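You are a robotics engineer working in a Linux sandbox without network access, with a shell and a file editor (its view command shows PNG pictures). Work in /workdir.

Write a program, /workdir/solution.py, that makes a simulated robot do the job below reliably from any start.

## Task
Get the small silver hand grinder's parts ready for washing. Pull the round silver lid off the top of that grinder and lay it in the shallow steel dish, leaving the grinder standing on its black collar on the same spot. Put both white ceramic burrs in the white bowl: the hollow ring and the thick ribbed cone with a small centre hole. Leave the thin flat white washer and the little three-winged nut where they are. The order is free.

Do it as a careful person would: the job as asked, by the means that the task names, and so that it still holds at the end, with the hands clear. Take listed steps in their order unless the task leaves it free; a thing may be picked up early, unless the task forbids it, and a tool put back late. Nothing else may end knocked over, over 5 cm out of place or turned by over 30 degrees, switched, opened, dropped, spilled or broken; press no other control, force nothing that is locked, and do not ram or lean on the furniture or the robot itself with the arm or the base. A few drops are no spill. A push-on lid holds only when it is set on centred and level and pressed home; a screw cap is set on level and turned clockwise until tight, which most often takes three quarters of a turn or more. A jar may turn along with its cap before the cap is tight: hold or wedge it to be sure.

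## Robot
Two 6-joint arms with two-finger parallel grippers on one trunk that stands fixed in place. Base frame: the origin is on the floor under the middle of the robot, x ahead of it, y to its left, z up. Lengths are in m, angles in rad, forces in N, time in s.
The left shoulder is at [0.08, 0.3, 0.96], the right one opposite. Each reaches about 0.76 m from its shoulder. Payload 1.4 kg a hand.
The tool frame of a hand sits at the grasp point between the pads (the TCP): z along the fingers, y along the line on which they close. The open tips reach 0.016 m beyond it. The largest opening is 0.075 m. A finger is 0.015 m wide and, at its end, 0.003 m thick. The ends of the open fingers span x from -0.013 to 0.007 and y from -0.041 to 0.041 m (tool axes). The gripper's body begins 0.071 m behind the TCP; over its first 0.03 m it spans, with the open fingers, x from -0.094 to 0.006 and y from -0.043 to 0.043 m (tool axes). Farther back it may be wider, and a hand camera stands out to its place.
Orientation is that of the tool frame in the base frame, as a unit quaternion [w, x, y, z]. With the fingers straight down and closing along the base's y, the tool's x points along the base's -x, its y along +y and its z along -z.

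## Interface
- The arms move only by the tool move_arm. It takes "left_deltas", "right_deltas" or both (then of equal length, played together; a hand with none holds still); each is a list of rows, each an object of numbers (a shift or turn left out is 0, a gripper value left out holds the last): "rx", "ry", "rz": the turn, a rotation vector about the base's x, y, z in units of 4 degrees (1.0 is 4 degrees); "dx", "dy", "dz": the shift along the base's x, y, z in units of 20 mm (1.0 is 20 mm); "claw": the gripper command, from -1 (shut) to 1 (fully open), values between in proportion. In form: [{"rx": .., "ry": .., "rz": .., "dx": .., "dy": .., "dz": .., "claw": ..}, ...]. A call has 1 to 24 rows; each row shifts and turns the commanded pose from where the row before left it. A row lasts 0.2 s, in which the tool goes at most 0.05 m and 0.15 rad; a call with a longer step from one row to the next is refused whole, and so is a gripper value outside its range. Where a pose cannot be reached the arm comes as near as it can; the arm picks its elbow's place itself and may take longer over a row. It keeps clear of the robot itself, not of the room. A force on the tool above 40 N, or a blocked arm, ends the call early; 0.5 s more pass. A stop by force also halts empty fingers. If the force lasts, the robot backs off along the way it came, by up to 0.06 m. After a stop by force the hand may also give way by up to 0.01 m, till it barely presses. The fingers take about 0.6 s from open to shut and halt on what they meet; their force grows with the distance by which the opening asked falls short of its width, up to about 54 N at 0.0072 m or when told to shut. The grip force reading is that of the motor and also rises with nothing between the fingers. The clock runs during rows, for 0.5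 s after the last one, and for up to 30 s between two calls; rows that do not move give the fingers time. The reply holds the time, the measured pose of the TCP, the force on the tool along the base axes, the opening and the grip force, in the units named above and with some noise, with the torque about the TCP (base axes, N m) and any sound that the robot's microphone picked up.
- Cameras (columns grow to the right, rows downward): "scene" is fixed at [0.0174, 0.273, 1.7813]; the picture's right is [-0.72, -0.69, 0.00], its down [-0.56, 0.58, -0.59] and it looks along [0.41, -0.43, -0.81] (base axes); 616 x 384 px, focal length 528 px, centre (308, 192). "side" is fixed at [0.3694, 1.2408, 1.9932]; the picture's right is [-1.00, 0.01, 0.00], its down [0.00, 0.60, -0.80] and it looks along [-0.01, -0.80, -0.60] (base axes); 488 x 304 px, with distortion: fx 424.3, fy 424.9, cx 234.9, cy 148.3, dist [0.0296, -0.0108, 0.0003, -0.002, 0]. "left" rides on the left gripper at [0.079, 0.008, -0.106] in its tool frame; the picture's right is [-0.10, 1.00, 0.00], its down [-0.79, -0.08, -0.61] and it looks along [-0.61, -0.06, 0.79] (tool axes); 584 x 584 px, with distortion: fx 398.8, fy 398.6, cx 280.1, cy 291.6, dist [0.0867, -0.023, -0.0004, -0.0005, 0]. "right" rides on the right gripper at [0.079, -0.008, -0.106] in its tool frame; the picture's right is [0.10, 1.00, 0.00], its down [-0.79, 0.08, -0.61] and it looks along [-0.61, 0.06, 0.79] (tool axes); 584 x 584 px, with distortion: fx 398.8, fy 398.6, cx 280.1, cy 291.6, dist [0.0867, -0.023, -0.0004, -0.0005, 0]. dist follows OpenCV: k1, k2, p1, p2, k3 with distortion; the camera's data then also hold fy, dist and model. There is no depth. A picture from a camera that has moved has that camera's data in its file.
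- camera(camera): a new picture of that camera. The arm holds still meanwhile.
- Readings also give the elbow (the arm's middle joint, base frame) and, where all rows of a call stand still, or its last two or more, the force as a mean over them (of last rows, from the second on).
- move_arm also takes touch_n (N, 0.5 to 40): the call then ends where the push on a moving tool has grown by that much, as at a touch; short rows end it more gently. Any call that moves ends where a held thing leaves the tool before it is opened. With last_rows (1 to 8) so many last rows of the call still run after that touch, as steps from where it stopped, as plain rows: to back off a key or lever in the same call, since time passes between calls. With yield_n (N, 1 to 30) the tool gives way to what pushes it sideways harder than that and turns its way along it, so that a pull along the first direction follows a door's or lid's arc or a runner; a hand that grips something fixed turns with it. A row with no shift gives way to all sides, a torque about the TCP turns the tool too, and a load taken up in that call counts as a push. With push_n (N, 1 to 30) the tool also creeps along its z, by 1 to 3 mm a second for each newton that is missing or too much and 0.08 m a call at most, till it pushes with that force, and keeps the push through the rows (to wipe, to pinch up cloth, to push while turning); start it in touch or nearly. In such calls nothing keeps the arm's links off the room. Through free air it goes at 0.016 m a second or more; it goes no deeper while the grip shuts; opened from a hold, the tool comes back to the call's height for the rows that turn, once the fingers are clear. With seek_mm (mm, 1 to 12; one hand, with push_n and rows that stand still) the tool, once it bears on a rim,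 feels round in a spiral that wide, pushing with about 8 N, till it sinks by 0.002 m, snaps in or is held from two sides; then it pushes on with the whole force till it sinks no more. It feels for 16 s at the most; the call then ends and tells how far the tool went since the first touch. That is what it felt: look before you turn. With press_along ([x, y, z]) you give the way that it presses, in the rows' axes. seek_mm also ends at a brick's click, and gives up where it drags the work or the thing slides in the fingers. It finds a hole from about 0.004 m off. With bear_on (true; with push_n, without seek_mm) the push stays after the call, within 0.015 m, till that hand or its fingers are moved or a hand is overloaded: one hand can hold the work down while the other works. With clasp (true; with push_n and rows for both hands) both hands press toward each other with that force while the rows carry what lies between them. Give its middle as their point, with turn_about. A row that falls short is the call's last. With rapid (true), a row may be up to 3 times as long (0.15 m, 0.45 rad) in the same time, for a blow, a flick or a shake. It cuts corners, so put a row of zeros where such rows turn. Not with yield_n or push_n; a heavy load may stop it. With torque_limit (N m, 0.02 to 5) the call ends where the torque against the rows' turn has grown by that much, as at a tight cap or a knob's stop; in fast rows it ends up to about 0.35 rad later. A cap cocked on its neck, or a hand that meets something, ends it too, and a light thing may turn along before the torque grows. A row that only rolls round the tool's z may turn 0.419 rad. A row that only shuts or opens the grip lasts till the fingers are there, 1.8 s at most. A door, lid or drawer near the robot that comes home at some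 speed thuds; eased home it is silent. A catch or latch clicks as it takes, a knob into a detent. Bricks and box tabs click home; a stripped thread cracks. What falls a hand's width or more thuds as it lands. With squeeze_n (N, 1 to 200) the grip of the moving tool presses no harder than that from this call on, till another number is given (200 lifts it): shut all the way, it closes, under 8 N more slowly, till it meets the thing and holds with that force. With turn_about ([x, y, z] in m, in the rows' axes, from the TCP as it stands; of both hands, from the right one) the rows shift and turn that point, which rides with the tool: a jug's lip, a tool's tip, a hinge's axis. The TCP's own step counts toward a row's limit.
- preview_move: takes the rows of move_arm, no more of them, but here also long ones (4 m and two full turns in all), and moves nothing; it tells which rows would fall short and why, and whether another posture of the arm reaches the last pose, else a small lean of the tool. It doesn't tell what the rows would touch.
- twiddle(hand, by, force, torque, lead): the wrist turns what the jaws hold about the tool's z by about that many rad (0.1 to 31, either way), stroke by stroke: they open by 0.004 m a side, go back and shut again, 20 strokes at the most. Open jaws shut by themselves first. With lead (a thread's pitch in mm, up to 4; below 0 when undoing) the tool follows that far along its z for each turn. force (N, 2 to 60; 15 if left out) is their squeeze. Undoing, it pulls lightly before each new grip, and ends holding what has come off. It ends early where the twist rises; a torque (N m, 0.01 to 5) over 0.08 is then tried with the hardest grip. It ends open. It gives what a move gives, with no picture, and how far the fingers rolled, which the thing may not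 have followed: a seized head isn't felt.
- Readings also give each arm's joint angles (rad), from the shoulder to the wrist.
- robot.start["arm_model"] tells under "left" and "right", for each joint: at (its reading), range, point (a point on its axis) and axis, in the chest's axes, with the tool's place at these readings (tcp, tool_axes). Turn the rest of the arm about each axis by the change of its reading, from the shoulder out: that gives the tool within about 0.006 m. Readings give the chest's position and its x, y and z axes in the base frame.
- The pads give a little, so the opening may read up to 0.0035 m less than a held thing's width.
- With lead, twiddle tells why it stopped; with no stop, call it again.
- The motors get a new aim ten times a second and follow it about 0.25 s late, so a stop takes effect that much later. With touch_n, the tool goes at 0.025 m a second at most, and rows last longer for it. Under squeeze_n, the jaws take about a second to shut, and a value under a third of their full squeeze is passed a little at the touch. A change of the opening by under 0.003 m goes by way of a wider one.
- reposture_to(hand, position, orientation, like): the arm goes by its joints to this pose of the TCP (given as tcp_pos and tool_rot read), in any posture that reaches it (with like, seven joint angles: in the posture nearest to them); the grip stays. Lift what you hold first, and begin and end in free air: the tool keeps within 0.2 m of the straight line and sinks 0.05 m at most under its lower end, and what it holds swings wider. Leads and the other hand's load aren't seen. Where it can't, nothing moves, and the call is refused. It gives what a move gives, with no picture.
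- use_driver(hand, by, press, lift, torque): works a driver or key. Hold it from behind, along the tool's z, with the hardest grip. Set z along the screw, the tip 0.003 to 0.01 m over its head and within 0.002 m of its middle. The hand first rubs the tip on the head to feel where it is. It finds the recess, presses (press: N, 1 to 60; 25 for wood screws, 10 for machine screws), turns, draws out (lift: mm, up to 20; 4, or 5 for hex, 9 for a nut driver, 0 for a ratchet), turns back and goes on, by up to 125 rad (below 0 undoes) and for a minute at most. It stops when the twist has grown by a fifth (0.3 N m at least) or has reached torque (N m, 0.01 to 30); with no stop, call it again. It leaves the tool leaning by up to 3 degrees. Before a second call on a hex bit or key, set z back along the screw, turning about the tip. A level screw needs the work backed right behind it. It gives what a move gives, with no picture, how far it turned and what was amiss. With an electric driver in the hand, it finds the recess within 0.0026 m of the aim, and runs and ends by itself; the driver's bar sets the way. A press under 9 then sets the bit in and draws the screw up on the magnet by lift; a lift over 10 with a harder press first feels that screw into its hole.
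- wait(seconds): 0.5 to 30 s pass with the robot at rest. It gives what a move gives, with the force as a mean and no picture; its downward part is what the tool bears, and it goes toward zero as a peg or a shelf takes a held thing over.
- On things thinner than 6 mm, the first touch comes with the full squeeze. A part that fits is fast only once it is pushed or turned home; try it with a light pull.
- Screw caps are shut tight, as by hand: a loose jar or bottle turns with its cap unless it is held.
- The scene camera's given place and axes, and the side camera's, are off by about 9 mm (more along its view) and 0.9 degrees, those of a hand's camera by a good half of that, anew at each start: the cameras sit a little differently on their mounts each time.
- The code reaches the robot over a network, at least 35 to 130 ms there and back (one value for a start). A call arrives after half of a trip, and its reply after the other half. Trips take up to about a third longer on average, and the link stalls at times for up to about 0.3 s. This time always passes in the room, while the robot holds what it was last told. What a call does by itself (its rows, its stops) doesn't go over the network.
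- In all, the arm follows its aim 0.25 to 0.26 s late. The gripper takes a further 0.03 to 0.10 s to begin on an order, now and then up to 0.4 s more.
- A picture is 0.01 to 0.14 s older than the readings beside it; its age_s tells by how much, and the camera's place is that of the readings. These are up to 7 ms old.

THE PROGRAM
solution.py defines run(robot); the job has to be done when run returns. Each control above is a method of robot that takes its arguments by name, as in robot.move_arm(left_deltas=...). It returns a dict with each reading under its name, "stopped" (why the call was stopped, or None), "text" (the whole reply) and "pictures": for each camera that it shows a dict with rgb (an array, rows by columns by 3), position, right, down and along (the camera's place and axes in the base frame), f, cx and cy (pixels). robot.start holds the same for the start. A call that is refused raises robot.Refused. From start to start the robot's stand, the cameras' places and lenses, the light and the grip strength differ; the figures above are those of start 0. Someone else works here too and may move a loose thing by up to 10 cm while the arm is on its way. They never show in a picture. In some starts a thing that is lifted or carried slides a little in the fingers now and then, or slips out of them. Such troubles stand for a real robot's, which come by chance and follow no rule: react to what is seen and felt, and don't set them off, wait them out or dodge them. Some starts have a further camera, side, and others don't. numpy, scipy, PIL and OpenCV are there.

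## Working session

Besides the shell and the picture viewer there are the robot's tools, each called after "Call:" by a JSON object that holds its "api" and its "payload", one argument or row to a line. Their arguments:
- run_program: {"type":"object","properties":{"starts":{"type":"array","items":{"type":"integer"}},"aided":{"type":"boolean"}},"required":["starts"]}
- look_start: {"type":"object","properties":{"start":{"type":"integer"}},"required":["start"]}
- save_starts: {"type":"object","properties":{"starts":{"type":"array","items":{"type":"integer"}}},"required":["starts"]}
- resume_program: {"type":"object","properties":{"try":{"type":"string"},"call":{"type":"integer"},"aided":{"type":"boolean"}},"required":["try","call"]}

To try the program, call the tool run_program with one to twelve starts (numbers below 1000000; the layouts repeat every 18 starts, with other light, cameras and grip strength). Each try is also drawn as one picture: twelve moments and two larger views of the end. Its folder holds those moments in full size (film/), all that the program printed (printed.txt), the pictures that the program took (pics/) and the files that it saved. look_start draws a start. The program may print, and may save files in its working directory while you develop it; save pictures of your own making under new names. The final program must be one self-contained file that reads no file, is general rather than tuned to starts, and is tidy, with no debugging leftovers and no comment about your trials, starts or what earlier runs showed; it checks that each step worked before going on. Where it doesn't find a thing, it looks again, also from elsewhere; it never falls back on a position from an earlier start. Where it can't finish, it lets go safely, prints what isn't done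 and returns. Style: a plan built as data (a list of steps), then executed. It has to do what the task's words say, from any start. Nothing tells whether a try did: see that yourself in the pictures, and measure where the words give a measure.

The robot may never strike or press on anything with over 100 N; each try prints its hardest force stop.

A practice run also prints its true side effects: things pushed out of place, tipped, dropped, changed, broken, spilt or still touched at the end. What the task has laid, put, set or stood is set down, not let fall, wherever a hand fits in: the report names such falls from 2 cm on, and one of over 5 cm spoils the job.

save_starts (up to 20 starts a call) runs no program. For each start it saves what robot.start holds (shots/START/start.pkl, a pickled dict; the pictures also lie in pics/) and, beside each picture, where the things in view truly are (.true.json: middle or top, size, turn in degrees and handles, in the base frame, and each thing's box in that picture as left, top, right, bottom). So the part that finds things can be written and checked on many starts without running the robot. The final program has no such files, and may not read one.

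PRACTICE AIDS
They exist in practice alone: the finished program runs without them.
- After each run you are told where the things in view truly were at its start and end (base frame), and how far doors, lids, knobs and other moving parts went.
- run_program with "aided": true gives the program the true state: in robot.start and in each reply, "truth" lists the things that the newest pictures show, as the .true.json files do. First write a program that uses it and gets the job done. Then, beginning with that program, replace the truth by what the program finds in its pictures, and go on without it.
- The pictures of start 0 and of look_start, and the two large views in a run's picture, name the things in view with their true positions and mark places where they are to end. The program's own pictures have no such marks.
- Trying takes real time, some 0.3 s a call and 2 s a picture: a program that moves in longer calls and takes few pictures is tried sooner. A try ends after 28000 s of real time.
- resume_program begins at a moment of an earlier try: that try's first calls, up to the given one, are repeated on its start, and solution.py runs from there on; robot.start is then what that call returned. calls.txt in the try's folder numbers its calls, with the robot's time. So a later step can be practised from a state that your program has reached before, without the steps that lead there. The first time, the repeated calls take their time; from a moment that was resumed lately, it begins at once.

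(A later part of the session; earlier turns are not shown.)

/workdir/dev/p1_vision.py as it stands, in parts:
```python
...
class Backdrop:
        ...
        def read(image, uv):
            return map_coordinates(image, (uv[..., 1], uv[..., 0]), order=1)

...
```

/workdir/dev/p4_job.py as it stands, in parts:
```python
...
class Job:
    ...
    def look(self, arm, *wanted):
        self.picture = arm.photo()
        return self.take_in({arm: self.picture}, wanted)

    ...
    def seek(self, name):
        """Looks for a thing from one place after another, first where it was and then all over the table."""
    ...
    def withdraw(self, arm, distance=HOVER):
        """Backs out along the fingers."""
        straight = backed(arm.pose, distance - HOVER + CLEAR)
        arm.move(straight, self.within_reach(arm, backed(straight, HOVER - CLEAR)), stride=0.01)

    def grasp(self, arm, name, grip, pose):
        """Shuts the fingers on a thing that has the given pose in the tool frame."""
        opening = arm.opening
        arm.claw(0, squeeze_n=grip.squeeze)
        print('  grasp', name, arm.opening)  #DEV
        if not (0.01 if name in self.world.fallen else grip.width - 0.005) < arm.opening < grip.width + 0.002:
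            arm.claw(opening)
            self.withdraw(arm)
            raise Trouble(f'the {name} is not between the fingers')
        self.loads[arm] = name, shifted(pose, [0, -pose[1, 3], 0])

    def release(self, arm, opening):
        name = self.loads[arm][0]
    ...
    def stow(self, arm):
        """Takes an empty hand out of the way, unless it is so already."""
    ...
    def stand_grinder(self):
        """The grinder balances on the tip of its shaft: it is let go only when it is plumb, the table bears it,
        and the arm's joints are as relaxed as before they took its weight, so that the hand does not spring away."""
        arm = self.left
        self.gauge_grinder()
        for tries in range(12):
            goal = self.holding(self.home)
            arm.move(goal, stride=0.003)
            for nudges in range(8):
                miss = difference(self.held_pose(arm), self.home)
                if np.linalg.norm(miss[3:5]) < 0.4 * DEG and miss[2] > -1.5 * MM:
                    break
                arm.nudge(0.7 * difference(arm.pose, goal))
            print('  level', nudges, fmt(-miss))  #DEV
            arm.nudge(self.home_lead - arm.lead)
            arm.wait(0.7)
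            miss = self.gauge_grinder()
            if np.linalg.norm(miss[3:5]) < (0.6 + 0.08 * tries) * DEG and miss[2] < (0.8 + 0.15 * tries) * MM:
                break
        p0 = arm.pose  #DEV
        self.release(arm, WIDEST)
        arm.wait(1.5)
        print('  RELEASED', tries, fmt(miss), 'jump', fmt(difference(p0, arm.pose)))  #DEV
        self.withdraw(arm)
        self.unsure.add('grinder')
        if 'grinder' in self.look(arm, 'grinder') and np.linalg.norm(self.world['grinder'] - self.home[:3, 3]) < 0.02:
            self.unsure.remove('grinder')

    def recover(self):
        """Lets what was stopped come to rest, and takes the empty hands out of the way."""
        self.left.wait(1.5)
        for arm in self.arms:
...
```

```bash
cd /workdir/dev; cat p2_world.py; cat t34.py; cat t32.py; cat sum.sh
```

```text
from p1_vision import *  #DEV


# One finger in the tool frame, with y counted outward from its pad: the corners of its hull and the edges that show.
FINGER = np.array([(7, 0, 16), (-7, 0, 12), (-45, 0, -32), (-60, 0, -64), (7, 0, -64),
                   (7, 3, 16), (7, 8, -14), (7, 22, -47), (7, 26, -64)]) * MM
FINGER_EDGES = (((5.2, 0.6, 15.4), (-7, -0.1, 10.8), 4), ((-7, -0.1, 10.8), (-41.4, 1.9, -27.2), 14),
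                ((6.9, 2.5, 16), (7.2, 7.6, -14), 8), ((7.2, 7.6, -14), (7.3, 21.3, -46.7), 10))
WIDEST = 0.075
GRIPPER = np.array([(x, y, z) for x in (-94, 7) for y in (-45, 45) for z in (-66, -90)]) * MM


def both_fingers(points, opening):
    return [(points + [0, opening / 2, 0]) * [1, side, 1] for side in (1, -1)]


class Eye:
    """A hand's camera and how it sits on that hand."""

    def __init__(self, name, picture, place, axes):
        self.name, view = name, View(picture)
        self.told = self.mount = axes.T @ (view.place - place), axes.T @ view.axes

    def reading(self, view):
        axes = view.axes @ self.told[1].T
        return view.place - axes @ self.told[0], axes

    def pose(self, view, error):
        """Where the camera truly is, given the error (a shift and a turn) of the hand's reading."""
        place, axes = self.reading(view)
        axes = turn(error[3:]) @ axes
        return place + error[:3] + axes @ self.mount[0], axes @ self.mount[1]

    def from_tool(self, points):
        return (points - self.mount[0]) @ self.mount[1]

    def calibrate(self, views, openings):
        """Finds the true mount from the outline of the fingers. Gives the share of that outline that fits."""
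        ends = [(np.array(a) * MM, np.array(b) * MM, np.linspace(0.15, 0.85, n)) for a, b, n in FINGER_EDGES]
        samples = [np.vstack([a + np.outer(u + lead, b - a) for a, b, u in ends]) for lead in (0, 0.1)]
        models = [[np.vstack(both_fingers(s, opening)) for s in samples] for opening in openings]

        def seen(points, x):
            return (points - self.told[0] - x[..., None, :3]) @ self.told[1] @ Rotation.from_rotvec(x[..., 3:]).as_matrix()

        def edges(x):
            return [(seen(a, x), seen(b, x) - seen(a, x)) for a, b in models]

        def misses(x):
            return np.concatenate([((view.pixels(seen(points, x)) - uv) * normals).sum(-1) for view, (points, _), (uv, normals, _)
                                   in zip(views, models, snapped)], -1)

        steps = np.arange(-15, 16, 1.5) * MM
        grid = np.stack(np.meshgrid(steps, steps, steps, 0, 0, 0), -1).reshape(-1, 6)
        x = grid[sum(view.rough_edges(*edge, 2)[0].mean(1) for view, edge in zip(views, edges(grid))).argmax()]
        for reach in (8, 6, 4, 3, 2, 2):
            snapped = [view.snap(*edge, reach) for view, edge in zip(views, edges(x))]
            clear = np.concatenate([snap[2] for snap in snapped])
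            x = robust_fit(lambda x: misses(x) * clear / (0.2 * reach), x, 0, np.repeat([0.005, 0.008], 3), 2)[0]
        self.mount = self.told[0] + x[:3], self.told[1] @ turn(x[3:])
        return np.mean((clear > 0.3) & (np.abs(misses(x)) < 1))


class World:
    """A Kalman filter over the errors of the cameras' readings and the places of the things (of their feet)."""

    def __init__(self, eyes):
        sizes = [(eye.name, 6) for eye in eyes] + [(name, 3) for name in SHAPES]
        ends = np.cumsum([size for _, size in sizes])
        self.slots = {name: np.arange(end - size, end) for (name, size), end in zip(sizes, ends)}
        self.x, self.cov = np.zeros(ends[-1]), np.zeros((ends[-1],) * 2)
        self.shapes, self.known, self.fallen = dict(SHAPES), set(), set()
        for eye in eyes:
            self.loosen(eye.name, np.diag(np.repeat([0.008, 3 * DEG], 3)))
        for name in SHAPES:
            self.forget(name)

    def __getitem__(self, name):
        return self.x[self.slots[name]]

    def loosen(self, name, ways):
        self.cov[np.ix_(*[self.slots[name]] * 2)] += ways.T @ ways

    def put(self, name, place, sigma):
        slot = self.slots[name]
        self.x[slot], self.cov[slot], self.cov[:, slot] = place, 0, 0
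        self.loosen(name, np.diag(sigma))

    def forget(self, name):
        self.known.discard(name)
        self.put(name, (*TABLE_MIDDLE, TABLE), (0.3, 0.3, MM))

    def wood(self, eye, view):
        """Spots that a picture shows to be on the table. Its front is wood too, so they are taken under its top."""
        x, y = np.meshgrid(*[np.arange(mid - far - 0.1, mid + far, 0.005) for mid, far in zip(TABLE_MIDDLE, TABLE_REACH)])
        place, axes = eye.pose(view, self[eye.name])
        at = view.index(view.pixels((np.stack([x, y, 0 * x + TABLE - 0.045], -1) - place) @ axes))
        patches = cv2.morphologyEx(view.wood[at] * view.free[at], cv2.MORPH_OPEN, np.ones((5, 5)))
        parts, stats = cv2.connectedComponentsWithStats(patches)[1:3]
        return np.stack([x, y], -1)[(parts > 0) & (stats[parts, cv2.CC_STAT_AREA] > 300)]

    def gate(self, eye, view, name, stray):
        """A test of whether feet (camera axes) are places that the thing may have, if it strayed that far."""
        slot = np.r_[self.slots[eye.name], self.slots[name]]
        place, axes = eye.pose(view, self[eye.name])
        pivot, cov = eye.reading(view)[0], self.cov[np.ix_(slot, slot)]

        def allowed(feet):
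            feet = place + feet @ axes.T
            keep = ((np.abs(feet[:, 2] - self[name][2]) < 0.09) & (np.hypot(*feet.T[:2]) < RANGE)
                    & (np.abs(feet[:, :2] - TABLE_MIDDLE) < TABLE_REACH).all(1))
            slopes = np.zeros((keep.sum(), 3, 9))
            slopes[..., :3], slopes[..., 6:] = np.eye(3), -np.eye(3)
            slopes[..., 3:6] = cross((feet[keep] - pivot)[:, None], np.eye(3)).transpose(0, 2, 1) * -1
            sigma = np.sqrt(((slopes @ cov) * slopes).sum(-1))
            slack = 2.5 * sigma + 0.045 * np.linalg.norm(feet[keep] - place, axis=1, keepdims=True) + [stray, stray, 0]
            keep[keep] = (np.abs(feet[keep] - self[name]) < slack).all(1)
            return keep
        return allowed

    def merge(self, eye, name, sighting, stray, doubt=1):
        """The state with a sighting taken in, and how surprising that is (chi squared)."""
        slot = np.r_[self.slots[eye.name], self.slots[name]]
        cov = self.cov.copy()
        cov[slot[6:8], slot[6:8]] += (stray / 2) ** 2

        def miss(z):
            place, axes = eye.pose(sighting.view, z[:6])
            return sighting.miss((z[6:] - place) @ axes, axes[2])

        x = self.x
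        for _ in range(3):
            slopes = np.zeros((5, len(x)))
            slopes[:, slot] = np.array([miss(x[slot] + step) - miss(x[slot]) for step in 1e-6 * np.eye(9)]).T / 1e-6
            gap = slopes @ (x - self.x) - miss(x[slot])
            weight = np.linalg.inv(slopes @ cov @ slopes.T + doubt * sighting.cov)
            gain = cov @ slopes.T @ weight
            x = self.x + gain @ gap
        cov = cov - gain @ slopes @ cov
        return x, (cov + cov.T) / 2, gap @ weight @ gap

    def candidates(self, eye, view, name, wanted):
        """Fits that may be a thing, each with how far it would have strayed. A known thing is looked for where it was;
        one that is wanted, or that should be in plain sight, also farther off."""
        def within(stray, count):
            shapes = [shape] + (POSTURES.get(name, []) if name in self.fallen else [])
            return [fit for each in shapes for fit in search(view, each, up, self.gate(eye, view, name, stray), count)]

        if name in self.fallen and not wanted:
            return []
        place, axes = eye.pose(view, self[eye.name])
        shape, up, fits, in_sight = self.shapes[name], axes[2], [], 0
        if name in self.known:
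            foot = (self[name] - place) @ axes
            in_sight = view.free[view.index(view.pixels(shape.solid(foot, up)))].mean()
            fits = ([Sighting(view, shape, foot, up)] if in_sight > 0.2 else []) + within(0, 3)
        options = list(product(fits, (0, STRAY)))
        if max([fit.score() for fit in fits], default=0) < (0.65 if wanted else 0.45 if in_sight > 0.5 else 0):
            options += [(fit, STRAY) for fit in within(STRAY, 5)]
        return options

    def study(self, views, wanted=(), skip=()):
        """Takes in the views of some eyes, the clearest sighting first. Gives a sighting for each thing that was seen."""
        options = [(eye, name, fit, stray) for eye, view in views.items() for name in self.shapes if name not in skip
                   for fit, stray in self.candidates(eye, view, name, name in wanted)]
        seen = {}
        while options:
            states, _, surprises = zip(*[self.merge(*option) for option in options])
            merits = [fit.score() - 0.012 * surprise - (0.12 + 0.5 * max(0.7 - fit.score(), 0) if stray else 0)
                      - 10 * max(np.hypot(*state[self.slots[name][:2]]) - RANGE, 0)
                      for (_, name, fit, stray), state, surprise in zip(options, states, surprises)]
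            best = int(np.argmax(merits))
            if merits[best] < 0.3:
                break
            eye, name, fit, stray = options[best]
            fit.note = (fit.score(), surprises[best], stray)  #DEV
            doubt = max((0.7 / fit.score()) ** 2, 1) * max(surprises[best] / 3, 1)
            self.x, self.cov, _ = self.merge(eye, name, fit, STRAY if name == 'washer' else stray, doubt)
            self.known.add(name)
            seen[name] = fit
            fit.view.hide(fit.shape.solid(fit.foot, fit.axis))
            options = [(*option[:3], 0) if option[1] == name else option for option in options if option[:2] != (eye, name)]
        return seen
from t32 import *
from multiprocessing import Pool
job=snap('027_start19',236);W=job.world
BASE={'grinder':(0.63,-0.07),'cone':(0.64,0.05),'ring':(0.6,0.13),'bowl':(0.53,0.03),'dish':(0.56,-0.19),'cup':(0.515,-0.296),'washer':(0.775,0.008)}
def setup(ox,name):
    W.known=set(BASE);W.shapes=dict(SHAPES);job.inside={} if name=='ring' else {'ring':'bowl'}
    for n,p in BASE.items(): W.x[W.slots[n]]=(p[0]+ox,p[1],0.9)
    for a in job.arms: a.error=np.zeros(6);a.read=job.rest(a)
def cell(a):
    ox,name,x,y=a;setup(ox,name);p=np.array([x+ox,y,0.9])
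    if min(W.shapes[n].distance(p+[0,0,0.014]-W[n]) for n in BASE if n!=name and n not in job.inside)<SHAPES[name].radius or np.hypot(x-0.53,y-0.03)<0.05 or np.hypot(x-0.56,y+0.19)<0.05: return ' .'
    W.x[W.slots[name]]=p
    for arm,c in zip(job.arms,'LR'):
        if job.choose_grip(arm,name)[0] is not None: return ' '+c.lower()
    return ' X'
if __name__=='__main__':
    xs,ys=np.arange(0.76,0.43,-0.02),np.arange(0.21,-0.14,-0.02)
    with Pool(2) as pool:
        maps=[np.array(pool.map(cell,[(ox,name,x,y) for x in xs for y in ys])).reshape(len(xs),-1) for ox,name in ((0,'cone'),(0,'ring'),(-0.1,'cone'))]
    for k,x in enumerate(xs): print('%.2f'%x,'  |'.join(''.join(m[k]) for m in maps))
import sys,pickle,time,builtins
import p4_job,p3_arm,p2_world,p1_vision
from p4_job import *
class L(pickle.Unpickler):
    def persistent_load(self,key):
        if key=='LOG': return None
        if key.startswith('shape '): return SHAPES[key[6:]]
        return getattr(p4_job,key)
    def find_class(self,m,n):
        return getattr(p4_job,n) if hasattr(p4_job,n) and not m.startswith(('numpy','builtins','scipy')) else super().find_class(m,n)
def snap(run,call): return L(open(f'/workdir/runs/{run}/snap_{call}.pkl','rb')).load()[0]
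if __name__=='__main__':
    job=snap('027_start19',236);W=job.world
    print({n:np.round(W[n],3) for n in W.known},job.inside)
    for arm in job.arms:
        grip,foot=GRIPS['cone'],W['cone']
        swing,pitch=grid(np.arange(-120,121,6)*DEG,np.arange(-5,70,3)*DEG);yaw=heading(arm.outward(foot))+swing
        poses=gripping(grip,foot,yaw,pitch)
        sl=np.minimum(arm.slack(poses),arm.slack(backed(poses,CLEAR)))
        for op in (0.02,0.01):
            rm=np.min([job.room(arm,backed(poses,b),grip.width+op,['cone'])+0.05*b for b in (0,0.015,0.03,CLEAR)],0)
            m=np.minimum(sl,rm);k=np.argsort(-m)[:3]
            print(arm.name,op,[(round(swing[i]/DEG),round(yaw[i]/DEG),round(pitch[i]/DEG),round(sl[i]*1e3,1),round(rm[i]*1e3,1)) for i in k])
#!/bin/bash
# compact story of runs
cd /workdir/runs
for r in $1*; do echo; echo "== $r"; grep "STEP\|Trouble\|RELEASED\|DROPPED\|contains\|BLOCKED\|Not \|Error\|REACH${2:+\\|$2}" $r/trace.txt | sed 's/  */ /g; s/STEP //; s/the //g; s/ T[0-9]*$//; s/put \(.*\) burr in bowl/\U\1/; s/stopped in row//; s/; commanded.*//; s/REACH.*(row/REACH(/; s/(1 is at shoulder)//' | cut -c1-${3:-100} | tr '\n' '|'; done; echo
```

```bash
cd /workdir/dev; cat p1_vision.py
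```

```text
from collections import namedtuple
from itertools import combinations, product

import cv2
import numpy as np
from scipy.ndimage import map_coordinates
from scipy.sparse import coo_matrix
from scipy.sparse.csgraph import dijkstra
from scipy.spatial import ConvexHull, cKDTree
from scipy.spatial.transform import Rotation

MM = 1e-3
DEG = np.pi / 180
UP = np.array([0.0, 0.0, 1.0])
TABLE = 0.90            # nominal height; every picture measures the hand's own height above it
TABLE_MIDDLE, TABLE_REACH = np.array([0.56, 0.0]), np.array([0.28, 0.45])    # the part of the table that is searched
RANGE = 0.78            # beyond this distance from the robot nothing is searched for
STRAY = 0.12            # how far a thing may have been moved unseen


def unit(vectors):
    return vectors / (np.linalg.norm(vectors, axis=-1, keepdims=True) + 1e-12)


def cross(a, b):
    return np.stack([a[..., i] * b[..., j] - a[..., j] * b[..., i] for i, j in ((1, 2), (2, 0), (0, 1))], -1)


def turn(vectors):
    return Rotation.from_rotvec(np.array(vectors, float)).as_matrix()


def angle(matrices):
    return Rotation.from_matrix(matrices).as_rotvec()


def robust_fit(residuals, x, mean, sigma, rounds):
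    """Gauss-Newton with Cauchy weights and a Gaussian prior; residuals() takes a batch of parameter rows.
    Gives the fit and the information that the data hold about it."""
    for _ in range(rounds):
        batch = residuals(x + 1e-6 * np.eye(len(x) + 1, len(x), -1))
        r, slopes = batch[0], (batch[1:] - batch[0]) / 1e-6
        weighted = slopes / (1 + r * r)
        info = weighted @ slopes.T
        x = x - np.linalg.solve(info + np.diag(sigma ** -2.0), weighted @ r + (x - mean) / sigma ** 2)
    return x, info


class Shape:
    """A round thing. All is given as (radius, height) in mm: its side profile, the circles that show from above,
    those that show on its side, a spot that is pale and a spot that is clearly darker than that one.
    One that lies on its side has a tilt, and its middle is so high."""

    def __init__(self, profile, tops, bands, pale, dark=None, rough=0.0, wall=0, flanks=None, white=False, tilt=0, middle=None):
        self.profile, self.wall, self.white, self.tilt = np.array(profile) * MM, wall * MM, white, tilt * DEG
        section, line = np.ones((200, 200), np.uint8), np.rint([(0, 0), *profile]).astype(np.int32)
        if wall:
            for inset in range(wall + 1):
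                cv2.polylines(section, [np.minimum(line + [-inset, inset], line.max(0))], False, 0)
        else:
            cv2.fillPoly(section, [np.r_[line, line[-1:] * [0, 1]]], 0)
        self.field = cv2.distanceTransform(section, cv2.DIST_L2, 5) * MM
        self.radius, self.height = self.profile.max(0)
        self.middle = middle * MM if tilt else self.height / 2
        self.spots = np.array([pale, dark] if dark else [pale]) * MM
        r, z = self.profile.T

        def slope(height):
            return (np.interp(height + MM, z, r) - np.interp(height - MM, z, r)) / (2 * MM)

        parts = []
        for radius, height in np.reshape(tops, (-1, 2)) * MM:
            on_wall = radius > np.interp(height, z, r) - 1.5 * MM
            ways = np.linspace(0, 2 * np.pi, 28 if radius > 0.008 else 8, endpoint=False)
            parts.append([(radius, height, 0, way, 0, 1, on_wall, 0) for way in ways])
        for radius, height in np.reshape(bands, (-1, 2)) * MM:
            parts.append([(radius, height, slope(height), way, 0, 0, 1, rough * MM) for way in np.linspace(-1.15, 1.15, 10)])
        heights = np.linspace(0.25, 0.85, int(np.clip(5 * self.height / self.radius, 4, 14))) * self.height
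        for side, flank in product((-1, 1), [np.linspace(*span, 8) * MM for span in flanks] if flanks is not None else [heights]):
            parts.append([(np.interp(h, z, r), h, slope(h), 0, side, 0, 1, rough * MM) for h in flank])
        self.samples = np.vstack(parts).astype(np.float32).T
        self.part = np.repeat(np.eye(len(parts), dtype=np.float32), [len(part) for part in parts], 0)

    def distance(self, points):
        """From the thing, for points counted from its foot."""
        rows, columns = (np.clip(v / MM + 0.5, 0, 199).astype(np.intp) for v in (points[..., 2], np.hypot(points[..., 0], points[..., 1])))
        return self.field[rows, columns]

    @staticmethod
    def frame(foot, axis):
        """The camera's height over the foot, its distance from the axis, and the level ways to and across it."""
        rise = -(foot * axis).sum(-1, keepdims=True)
        level = -foot - rise * axis
        away = np.linalg.norm(level, axis=-1, keepdims=True) + 1e-6
        return rise, away, level / away, cross(axis, level / away)

    def outline(self, foot, axis):
        """Edge points, their tangents and whether they show, for things at foot (camera axes)."""
        r, z, slope, way, side, on_top, on_wall, _ = self.samples
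        rise, away, ahead, across = self.frame(foot, axis)
        ahead, across, axis = ahead[..., None, :], across[..., None, :], axis[..., None, :]
        limit = (r + slope * (rise - z)) / away
        cos = np.where(side != 0, np.clip(limit, -1, 1), np.cos(way))
        sin = np.where(side != 0, side * np.sqrt(1 - cos * cos), np.sin(way))
        radial = cos[..., None] * ahead + sin[..., None] * across
        points = foot[..., None, :] + r[:, None] * radial + z[:, None] * axis
        tangents = np.where(side[:, None] != 0, axis + slope[:, None] * radial,
                            cos[..., None] * across - sin[..., None] * ahead)
        from_above = (on_top > 0) & (rise - z > np.where(on_wall > 0, 0, 0.2) * away)
        shows = np.where(side != 0, np.abs(limit) < 0.95, from_above | ((on_wall > 0) & (cos > limit + 0.05)))
        return points, tangents, shows

    def solid(self, foot, axis):
        """Points all over the thing's side."""
        ahead, across = self.frame(foot, axis)[2:]
        ways = np.linspace(0, 2 * np.pi, 24, endpoint=False)[:, None]
        return np.vstack([foot + r * (np.cos(ways) * ahead + np.sin(ways) * across) + z * axis for r, z in self.profile])

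    def merit(self, hits, shows, in_sight):
        """Geometric mean over the outline's parts, so that every part has to be there."""
        count = shows @ self.part
        hidden = 0.25 * (shows & ~in_sight)
        found = (hits * (shows & in_sight) + 0.35 * hidden) @ self.part / (((shows & in_sight) + hidden) @ self.part + 1e-6)
        weight = np.sqrt(count)
        return np.exp((weight * np.log(found + 0.2)).sum(-1) / (weight.sum(-1) + 1e-6)) - 0.2


SHAPES = {
    'bowl': Shape([(22, 0), (30, 7), (36, 14.6), (39.5, 21.6), (43.3, 35.7), (46, 49.7), (48.1, 58.3)],
                  [(48.1, 58.1)], [], (0, 57), wall=3, white=True),
    'grinder': Shape([(17, 0), (23.3, 20), (23.3, 106.3)], [(23.2, 106), (5.4, 105.8)],
                     [(23.3, 23), (23.3, 98.7)], (14, 106.3), (21, 15), 0.3),
    'dish': Shape([(37, 0), (50, 22.4)], [(50, 22.3)], [(38.5, 3)], (0, 20), rough=0.7, wall=1, flanks=[]),
    'cup': Shape([(23.3, 0), (23.3, 52)], [(22.6, 52)], [(23.2, 0.4)], (0, 52), rough=0.2, flanks=[]),
    'ring': Shape([(19, 0), (19, 14.5)], [(19, 14.4), (14.6, 14.6)], [(18.9, -0.3)], (16.8, 14.5), (0, 14.5), white=True),
    'cone': Shape([(8, 0), (10.5, 7.5), (14, 14.5), (14, 16)], [(14.1, 15.5), (3, 14.9)], [], (8, 15.5), (10, 7), 1.0, white=True),
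    'washer': Shape([(11.5, 0), (11.5, 3)], [(11.5, 2.7), (3.1, 2.8)], [(11.3, 0)], (8, 3), white=True),
    'lid': Shape([(20, 0), (20, 5.6), (23.5, 5.7), (23.5, 13.4)], [(23.2, 13), (5.4, 12.8)], [(23.5, 5.7)], (14, 13.4)),
}
FLIPPED_CONE = [(14, 0), (14, 1), (10.5, 8), (7.5, 16)], [(3, 16)], [(14, 0)], (11, 7)
POSTURES = {    # how else a thing may look after a fall
    'cone': [Shape(*FLIPPED_CONE, rough=1, white=True), Shape(*FLIPPED_CONE, rough=1, white=True, tilt=110, middle=10.5),
             Shape([(7.5, 0), (10.5, 7.5), (14, 15), (14, 16)], [(14.1, 15.5)], [(7, 0)], (5, 12), rough=1, white=True, tilt=70, middle=10.5)],
    'lid': [Shape([(23.5, 0), (23.5, 7.7), (20, 7.8), (20, 13.4)], [(23.3, 7.7), (20, 13.4)], [(23.5, 0)], (22, 7.7), flanks=[])],
}
RING_FACE = Shape([(19, 0), (19, 14.5)], [(19, 14.4), (14.6, 14.6)], [], (16.8, 14.5), flanks=[])
HOLES = {'cone': 3 * MM, 'lid': 5.3 * MM}
HELD_GRINDER = Shape([(20, 0), (21.7, 6), (21.7, 22.4), (23.3, 22.5), (23.3, 98.3)], [],
                     [(21.7, 7), (23.3, 23), (23.3, 85.6), (23.3, 87.9), (23.3, 98.3)], (23, 35), (21, 15), flanks=[(10, 20), (26, 42)])
LID_EDGE = Shape([(23.5, 0), (23.5, 106.3)], [], [(23.5, 106.3)], (0, 0), flanks=[])
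OPEN_GRINDER = Shape([(17, 0), (23.3, 20), (23.3, 98.5)], [(22.5, 98.5)], [(23.3, 23), (23.3, 86.8)], (23, 70), (12, 98.5), 0.5)


class View:
    """One picture: its lens, its edges and the part that the fingers hide."""

    def __init__(self, picture):
        self.rgb = picture['rgb']
        self.focal = np.array([picture['f'], picture.get('fy', picture['f'])], np.float32)
        self.centre = np.array([picture['cx'], picture['cy']], np.float32) - 0.5
        self.dist = [float(k) for k in picture.get('dist', (0, 0, 0, 0, 0))]
        self.place = np.array(picture['position'], float)
        self.axes = Rotation.from_matrix(np.c_[picture['right'], picture['down'], picture['along']]).as_matrix()
        image = cv2.GaussianBlur(self.rgb.astype(np.float32), (0, 0), 0.8)
        self.light = image.mean(2)
        warmth = image[..., 0] - image[..., 2]
        self.hue = warmth / (self.light + 10)
        self.wood = self.hue > 0.3
        self.dim = 0.5 * np.median(self.light[self.wood]) if self.wood.any() else 0
        self.pale = ((warmth < 0.5 * self.light + 5) & (self.light > 30)).astype(np.uint8)
        level = (cv2.GaussianBlur(self.light, (0, 0), 5) + 25)[..., None]
        gx, gy = (cv2.Sobel(np.dstack([self.light, warmth]), -1, *d, scale=1 / 8) / level for d in ((1, 0), (0, 1)))
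        self.tensor = np.stack([(gx * gx).sum(2), (gx * gy).sum(2), (gy * gy).sum(2)])
        self.free = np.pad(np.ones(np.subtract(self.light.shape, 6), np.uint8), 3)
        self.spreads = {}

    def pixels(self, points):
        k1, k2, p1, p2 = self.dist[:4]
        depth = np.maximum(points[..., 2], 0.005)
        x, y = points[..., 0] / depth, points[..., 1] / depth
        r2 = np.minimum(x * x + y * y, 2)
        gain = 1 + k1 * r2 + k2 * r2 * r2 + 2 * (p1 * y + p2 * x)
        return np.stack([x * gain + p2 * r2, y * gain + p1 * r2], -1) * self.focal + self.centre

    def index(self, uv):
        rows, columns = self.free.shape
        return (np.clip(uv[..., 1] + 0.5, 0, rows - 1).astype(np.intp),
                np.clip(uv[..., 0] + 0.5, 0, columns - 1).astype(np.intp))

    def hide(self, points, margin=3):
        hull = cv2.convexHull(np.clip(self.pixels(points), -9999, 9999).astype(np.int32))
        cv2.fillConvexPoly(self.free, hull, 0)
        cv2.polylines(self.free, [hull], True, 0, 2 * margin)

    @staticmethod
    def contrast(tensor, nx, ny):
        """How much stronger the picture changes along a normal than across it."""
        along = tensor[0] * nx * nx + 2 * tensor[1] * nx * ny + tensor[2] * ny * ny
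        return np.sqrt(np.maximum(along, 0)) - np.sqrt(np.maximum(tensor[0] + tensor[2] - along, 0))

    def rough_edges(self, points, tangents, slack):
        """Edge strength, 0 to 1, within slack pixels of each model edge, and whether that place is in sight."""
        if 0 not in self.spreads:
            self.spreads[0] = [(np.clip(self.contrast(self.tensor, float(np.cos(a)), float(np.sin(a))) / 0.04, 0, 1)
                                * 255).astype(np.uint8) for a in np.arange(8) * np.pi / 8]
        if -slack not in self.spreads:
            disc = cv2.getStructuringElement(cv2.MORPH_ELLIPSE, (2 * slack + 1,) * 2)
            self.spreads[-slack] = np.stack([cv2.blur(cv2.dilate(m, disc), (slack | 1,) * 2) for m in self.spreads[0]])
        normals = cross(points, tangents)
        way = np.rint(np.arctan2(normals[..., 1], normals[..., 0]) * (8 / np.pi)).astype(np.intp) % 8
        at = self.index(self.pixels(points))
        return self.spreads[-slack][(way, *at)] / np.float32(255), self.free[at] > 0

    def snap(self, points, tangents, reach):
        """The nearest clear edge along each model edge's normal: its pixel, the normal and its clearness."""
        uv, normals = self.pixels(points), unit(cross(points, tangents)[:, :2])
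        steps = np.arange(-np.max(reach), np.max(reach) + 0.01, 0.5)
        line = uv[:, None] + steps[:, None] * normals[:, None]
        tensor = [map_coordinates(t, (line[..., 1], line[..., 0]), order=1) for t in self.tensor]
        edge = self.contrast(tensor, normals[:, :1], normals[:, 1:])
        peak = (edge[:, 1:-1] >= edge[:, :-2]) & (edge[:, 1:-1] > edge[:, 2:])
        merit = peak * np.minimum(edge[:, 1:-1], 0.12) * np.exp(-(steps[1:-1] / np.reshape(reach, (-1, 1))) ** 2)
        best, each = merit.argmax(1) + 1, np.arange(len(uv))
        before, top, after = (edge[each, best + k] for k in (-1, 0, 1))
        found = merit.max(1) > 0.004
        offset = found * (steps[best] + 0.25 * (before - after) / np.minimum(before - 2 * top + after, -1e-9))
        return uv + offset[:, None] * normals, normals, found * np.clip(top / 0.03, 0, 1)


def hole_depth(view, middle, axis, radius):
    """0 to 1: how much darker than its surround the darkest round hole near the middle of a plane is."""
    level = np.mgrid[-80:81, -80:81].T * radius / 5
    at = view.index(view.pixels(middle + level @ np.linalg.svd(axis[None])[2][1:]))
    light, away = view.light[at] + 10, np.hypot(*np.mgrid[-11:12, -11:12])
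    inside = cv2.dilate(np.where(view.free[at], light, 300), (away < 2.5).astype(np.uint8))
    around = cv2.erode(light, (np.abs(away - 11) < 0.6).astype(np.uint8))
    return 1 - (inside / around)[np.linalg.norm(level, axis=-1) < 0.028].min()


class Sighting:
    """A shape fitted to a view: where its foot is and how its axis points, in the camera's axes."""

    def __init__(self, view, shape, foot, up):
        self.view, self.shape, self.up = view, shape, up
        self.tilts = np.linalg.svd(up[None])[2][1:]
        x = np.r_[foot + up * shape.height / 2, 0, 0]
        mean, sigma = x.copy(), np.repeat([0.03, (12 if shape.tilt else 4) * DEG], [3, 2])
        scale = view.focal[0] / np.linalg.norm(x[:3])
        self.size, rough = scale * shape.radius, scale * shape.samples[-1]

        def misses(x):
            return ((view.pixels(shape.outline(*self.pose(x))[0]) - uv) * normals).sum(-1)

        for reach in 2 + self.size * np.array([0.16, 0.08, 0.03, 0.01]):
            points, tangents, self.shows = shape.outline(*self.pose(x))
            self.at = view.index(view.pixels(points))
            uv, normals, clear = view.snap(points, tangents, reach + rough)
            weight = self.in_sight() * clear / (0.3 * reach + rough)
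            x, info = robust_fit(lambda x: misses(x) * weight, x, mean, sigma, 2)
        self.x, (self.foot, self.axis) = x, self.pose(x)
        distance = np.linalg.norm(x[:3])
        sight = np.r_[x[:3], 0, 0] * ((0.06 if shape.tilt else 0.008) + 0.4 / self.size)
        self.cov = (3 * np.linalg.inv(info + np.diag((4 * sigma) ** -2.0)) + np.outer(sight, sight)
                    + np.diag(np.array([0.003 * distance] * 3 + [DEG] * 2) ** 2))
        self.hits = clear * np.exp(-(misses(x) / (0.8 + 0.012 * self.size + 1.5 * rough)) ** 2)
        spots = self.foot + shape.spots @ [shape.frame(self.foot, self.axis)[2], self.axis]
        self.spots = view.index(view.pixels(spots))

    def match(self, model):
        """Refines the fit by laying the shading across each edge on that of a like sighting.
        What one fit gets wrong, the other then gets wrong alike."""
        def shading(fit, half):
            points, tangents, _ = fit.shape.outline(fit.foot, fit.axis)
            uv, normals = fit.view.pixels(points), unit(cross(points, tangents)[:, :2])
            line = uv[:, None] + np.arange(-half, half + 0.01, 0.25)[:, None] * normals[:, None]
            return uv, normals, np.diff(map_coordinates(np.log(fit.view.light + 10), (line[..., 1], line[..., 0]), order=2))

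        wanted = shading(model, 6)[2]
        for reach in (8, 2):
            uv, normals, seen = shading(self, 6 + reach)
            likeness = (unit(np.lib.stride_tricks.sliding_window_view(seen, wanted.shape[1], 1)) * unit(wanted)[:, None]).sum(-1)
            uv += (likeness.argmax(1)[:, None] * 0.25 - reach) * normals
            weight = np.clip(5 * likeness.max(1) - 3.5, 0, 1) * np.clip(np.abs(wanted).max(1) / 0.02, 0, 1) / (0.2 * reach)
            self.x = robust_fit(lambda x: ((self.view.pixels(self.shape.outline(*self.pose(x))[0]) - uv) * normals).sum(-1) * weight,
                                self.x, self.x, np.repeat([0.005, 4 * DEG], [3, 2]), 4)[0]
            self.foot, self.axis = self.pose(self.x)
        self.agree = (np.mean(weight > 1), )  #DEV
        return self

    def pose(self, x):
        axis = unit(self.up + x[..., 3:] @ self.tilts)
        return x[..., :3] - axis * self.shape.height / 2, axis

    def miss(self, foot, axis):
        tilts = self.x[3:] if self.shape.tilt else self.tilts @ axis / (self.up @ axis)
        return np.r_[foot + axis * self.shape.middle, tilts] - self.x

    def in_sight(self):
        return self.shows & (self.view.free[self.at] > 0)

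    def standout(self):
        """The share of the outline that has something paler inside than outside."""
        view, middle = self.view, self.view.pixels(self.x[:3])
        rim = view.pixels(self.shape.solid(self.foot, self.axis)) - middle
        rim = rim[ConvexHull(rim).vertices]
        inner, outer = (view.index(middle + share * rim) for share in (0.8, 1.2))
        return ((view.hue[outer] - view.hue[inner] > 0.12) + 0.6 * (view.free[outer] == 0)).clip(0, 1).mean()

    def score(self):
        """0 to 1: how well the edges and the shading that are still in sight bear the fit out."""
        view, in_sight = self.view, self.in_sight()
        free, light = view.free[self.spots], view.light[self.spots]
        unshaded = len(light) > 1 and free.all() and light[1] > 0.8 * light[0]
        dull = self.shape.white and free[0] and light[0] < view.dim
        share = min(in_sight.sum() / (0.55 * self.shows.sum() + 1), 1) * (self.standout() if self.shape.tilt else 1)
        return share * self.shape.merit(self.hits, self.shows, in_sight) * (0.6 if unshaded or dull else 1)


def search(view, shape, up, allowed, count):
    """The best fits of a shape among the places (feet, camera axes) that allowed() accepts."""
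    size, level = max(shape.radius, shape.height / 3.5), np.linalg.svd(up[None])[2][1]
    axes = turn(np.outer(np.arange(12 if shape.tilt else 1) * 30 * DEG, up)) @ turn(level * shape.tilt) @ up
    maybe = np.pad(view.pale | (1 - view.free), 60, constant_values=1)
    found = [np.zeros((0, 7))]
    for distance in np.geomspace(0.08, 1.0, 34):
        stride = max(int(view.focal[0] * size / distance / 5 + 0.5), 2)
        spots = np.argwhere(cv2.dilate(maybe, np.ones((stride,) * 2))[::stride, ::stride])[:, ::-1] * stride - 60
        spots = distance * unit(np.c_[(spots - view.centre) / view.focal, np.ones(len(spots))])
        for axis in axes:
            feet = spots - shape.spots[0, 0] * shape.frame(spots, axis)[2] - shape.spots[0, 1] * axis
            feet = feet[(feet @ axis < 0) & allowed(feet + axis * shape.height / 2 - up * shape.middle)].astype(np.float32)
            for part in np.array_split(feet, len(feet) // 1000 + 1) if len(feet) else ():
                points, tangents, shows = shape.outline(part, axis.astype(np.float32))
                edge, free = view.rough_edges(points, tangents, int(2 ** np.clip(np.rint(np.log2(0.6 * stride)), 0, 4)))
                found.append(np.c_[shape.merit(edge, shows, free), part, np.tile(axis, (len(part), 1))])
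    found = np.vstack(found)
    scores, feet, axes = found[:, 0], found[:, 1:4], found[:, 4:]
    ways, distances = unit(feet), np.linalg.norm(feet, axis=1)
    fits = []
    while len(fits) < count * (3 if shape.tilt else 1) and scores.max(initial=0) > 0.36:
        best = scores.argmax()
        fits.append(Sighting(view, shape, feet[best], axes[best]))
        scores[(np.linalg.norm(ways - ways[best], axis=1) * distances < 0.3 * size)
               & (np.abs(np.log(distances / distances[best])) < 0.12) & (axes @ axes[best] > 0.99)] = 0
    return sorted(fits, key=lambda fit: -fit.score())


class Backdrop:
    """The table and the room in a view, by which the camera's true move since then can be told."""

    def __init__(self, view, foot, up):
        self.view = view
        usable = cv2.erode(view.free, np.ones((21, 21)))
        rows, columns = 3 * np.argwhere(usable[::3, ::3]).T
        rays = np.c_[(np.c_[columns, rows] - view.centre) / view.focal, np.ones(len(rows))]
        nearness = rays @ up / (foot @ up)
        self.points = (rays / np.maximum(nearness, 0.5)[:, None])[view.wood[rows, columns] | (nearness < 0)]

    def locate(self, view, guess):
        """The camera's shift and turn, in the axes that it had."""
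        def read(image, uv):
            return map_coordinates(image, (uv[..., 1], uv[..., 0]), order=1)

        def misses(x):
            return (read(now, view.pixels((points - x[..., None, :3]) @ turn(x[..., 3:]))) - wanted) / 0.015

        x, uv = guess, self.view.pixels(self.points)
        for blur in (7, 4, 2, 1.2):
            then, now = (cv2.GaussianBlur(image, (0, 0), blur) - cv2.GaussianBlur(image, (0, 0), 3 * blur)
                         for image in (np.log(self.view.light + 10), np.log(view.light + 10)))
            grain = read(np.hypot(*np.gradient(then)), uv)
            points, wanted = self.points[grain > np.median(grain)], read(then, uv[grain > np.median(grain)])
            x = robust_fit(misses, x, guess, np.repeat([0.0005, 0.1 * DEG], 3), 5)[0]
        return x if np.all(np.abs(x - guess) < np.repeat([0.008, 2 * DEG], 3)) else guess
```

```bash
cd /workdir/dev; cat logger.py build.py
```

```text
import pickle, time, traceback, glob
np.set_printoptions(precision=4, suppress=True, linewidth=220)
TRUE_NAMES = {'ring burr': 'ring', 'cone burr': 'cone', 'cupping bowl': 'bowl', 'parts dish': 'dish', 'small coffee grinder': 'grinder',
              'catch cup': 'cup', 'click washer': 'washer', 'small grinder lid': 'lid'}


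def _named():
    named = {k: v for k, v in globals().items() if isinstance(v, (type, Shape)) and not k.startswith('_')}
    named.update({'shape ' + k: v for k, v in SHAPES.items()})
    named['LOG'] = LOG
    return named


class _Saver(pickle.Pickler):
    def persistent_id(self, obj):
        return self.ids.get(id(obj))


class _Loader(pickle.Unpickler):
    def persistent_load(self, key):
        return _named()[key]


class Logged:
    def __init__(self, robot):
        self.robot, self.start, self.Refused, self.log = robot, robot.start, robot.Refused, [('start', {}, robot.start)]
        self.notes, self.t0, self.file = [], time.process_time(), open('trace.txt', 'w')

    def __getattr__(self, name):
        def call(**kw):
            reply = (name == 'move_arm' and self.drop(kw)) or getattr(self.robot, name)(**kw)
            self.log.append((name, kw, reply))
            return reply
        return call

    def drop(self, kw):
        # drop.txt: lines of "thing, which long move with it, share of that move"
        keys = ('dx', 'dy', 'dz', 'rx', 'ry', 'rz')
        for arm, (name, _) in getattr(self, 'the_job', self).__dict__.get('loads', {}).items():
            rows, key = kw.get(arm.name + '_deltas', []), arm.name + '_deltas'
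            for d in self.drops:
                if d[0] == name:
                    if sum(np.linalg.norm([r.get(k, 0) for k in keys[:3]]) for r in rows) > (0.4 if name == 'grinder' else 1.5):
                        d[1] = int(d[1]) - 1
                    if d[1] == 0:
                        self.drops.remove(d)
                        m = min(max(int(len(rows) * float(d[2])), 2), 16)
                        rows = [dict(r) for r in rows[:m]]
                        rows[m - 2]['claw'] = float(2 * (arm.opening + 0.008) / WIDEST - 1)
                        reply = self.robot.move_arm(**{key: rows + [{'dz': 0.0}] * 3 + [{'claw': -1.0}] + [{'dz': 0.0}] * 4})
                        aim, scale = arm.aim, np.repeat([0.02, 4 * DEG], 3)
                        for r in rows:
                            aim = moved(aim, np.array([r.get(k, 0) for k in keys]) * scale)
                        arm.note(reply)
                        self.robot.move_arm(**{key: [dict(zip(keys, (difference(aim, arm.read) / scale).tolist()))]})
                        self.say('DROPPED', name, 'at', reply[arm.name + '_tcp_pos'])
                        return dict(reply, stopped='dropped')
                    break

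    def truth(self):
        return {v: t for t in self.log[-1][2].get('truth', []) for k, v in TRUE_NAMES.items() if t['name'].endswith(k)}

    def true(self, name):
        t = self.truth().get(name)
        return t and (t['centre'], t['tilt'])

    def say(self, *a, **k):
        _print(f'{len(self.log) - 1:3d}', *a, file=self.file, flush=True)

    def skips(self, words):
        if self.skip_to == words:
            self.skip_to = None
        return self.skip_to

    def step(self, job, words):
        self.say('STEP', words, 'T%.0f' % max(r[2].get('time_s', 0) for r in self.log))
        with open(f'snap_{len(self.log) - 1}.pkl', 'wb') as file:
            saver = _Saver(file)
            saver.ids = {id(v): k for k, v in _named().items()}
            saver.dump((job, words))

    def job(self, job):
        self.skip_to, self.the_job = None, job
        self.drops = [l.split() for l in open('/workdir/dev/drop.txt').read().split('\n') if l.strip()]
        rng = np.random.default_rng(int(self.start['pictures']['left']['rgb'].sum()) if 'left' in self.start['pictures'] else 0)
        for d in self.drops:
            if '-' in d[1]: d[1] = rng.integers(int(d[1][0]), int(d[1][2]) + 1)
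            if d[2] == 'r': d[2] = rng.uniform(0.2, 1)
        if self.start['time_s'] == 0:
            return job
        run, call = open('/workdir/dev/resume.txt').read().split()
        job, self.skip_to = _Loader(open(f'/workdir/runs/{run}/snap_{call}.pkl', 'rb')).load()
        self.log = [('old', {}, {})] * int(call) + self.log
        self.the_job = job
        return job

    def looked(self, job, arm, view, seen):
        T, W = self.truth(), job.world
        def err(n):
            return ' (%.0f %.0f)' % tuple((W[n][:2] - T[n]['centre'][:2]) * 1e3) if n in T else ''
        self.say('look', arm.name[0], ' '.join('%.1f' % v for v in W[arm.name] * np.repeat([1e3, 1 / DEG], 3)), '|',
                 ' '.join(f"{n[:4]} {f.note[0]:.2f}/{f.note[1]:.0f}{'*' if f.note[2] else ''}{err(n)}" for n, f in seen.items()), 't%.0f' % (time.process_time() - self.t0))
        self.notes.append(dict(i=len(self.log) - 1, arm=arm.name, error=W[arm.name].copy(), mount=arm.eye.mount, told=arm.eye.told, opening=arm.opening,
                               loads={a.name: l for a, l in job.loads.items()}, inside=dict(job.inside), things={n: W[n].copy() for n in W.known},
                               fits={n: (f.foot, f.axis, f.cov, f.note) for n, f in seen.items()}))

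    def moved(self, arm):
        self.say('   move', arm.name[0], ' '.join('%.1f' % v for v in arm.last), 'F', arm.force, 'w', arm.opening)


_run, _print = run, print


def run(robot):
    global LOG, print
    robot = LOG = Logged(robot)
    print = LOG.say
    try:
        _run(robot)
    except Exception:
        print(traceback.format_exc())
        _print(traceback.format_exc()[-300:])
    finally:
        pickle.dump(robot.log, open('log.pkl', 'wb'))
        pickle.dump(robot.notes, open('notes.pkl', 'wb'))
import sys,re
final='--final' in sys.argv
parts=[a for a in sys.argv[1:] if not a.startswith('--')]
out=[]
for p in parts:
    for line in open('/workdir/dev/'+p+'.py').read().split('\n'):
        if re.match(r'from p\d_\w+ import',line): continue
        if final and line.rstrip().endswith('#DEV'): continue
        out.append(line)
s=re.sub(r'\n{4,}','\n\n\n','\n'.join(out)).rstrip()+'\n'
open('/workdir/solution.py','w').write(s)
compile(s,'solution.py','exec')
print(len(s.split('\n')),'lines')
```

```bash
cd /workdir/dev; : > drop.txt; python3 - <<'E'
s=open('p4_job.py').read()
old="""        self.withdraw(arm)
        self.unsure.add('grinder')
        if 'grinder' in self.look(arm, 'grinder') and np.linalg.norm(self.world['grinder'] - self.home[:3, 3]) < 0.02:
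            self.unsure.remove('grinder')
"""
new="""        self.unsure.add('grinder')
        self.withdraw(arm)
        seen = self.look(arm, 'grinder')
        self.stow(arm)
        if ('grinder' in seen or self.seek('grinder')) and np.linalg.norm(self.world['grinder'] - self.home[:3, 3]) < 0.02:
            self.unsure.remove('grinder')
"""
assert old in s
open('p4_job.py','w').write(s.replace(old,new))
E
python3 build.py p1_vision p2_world p3_arm p4_job logger; cat rep.sh
```

```text
1608 lines
#!/bin/bash
# usage: rep.sh PREFIX [pattern]
cd /workdir/runs
for r in $1*; do echo "== $r"; grep "${2:-RELEASED\|REACH\|Trouble\|Error\|NoWay\|TROUBLE}" $r/trace.txt | cut -c1-${3:-170}; done
```

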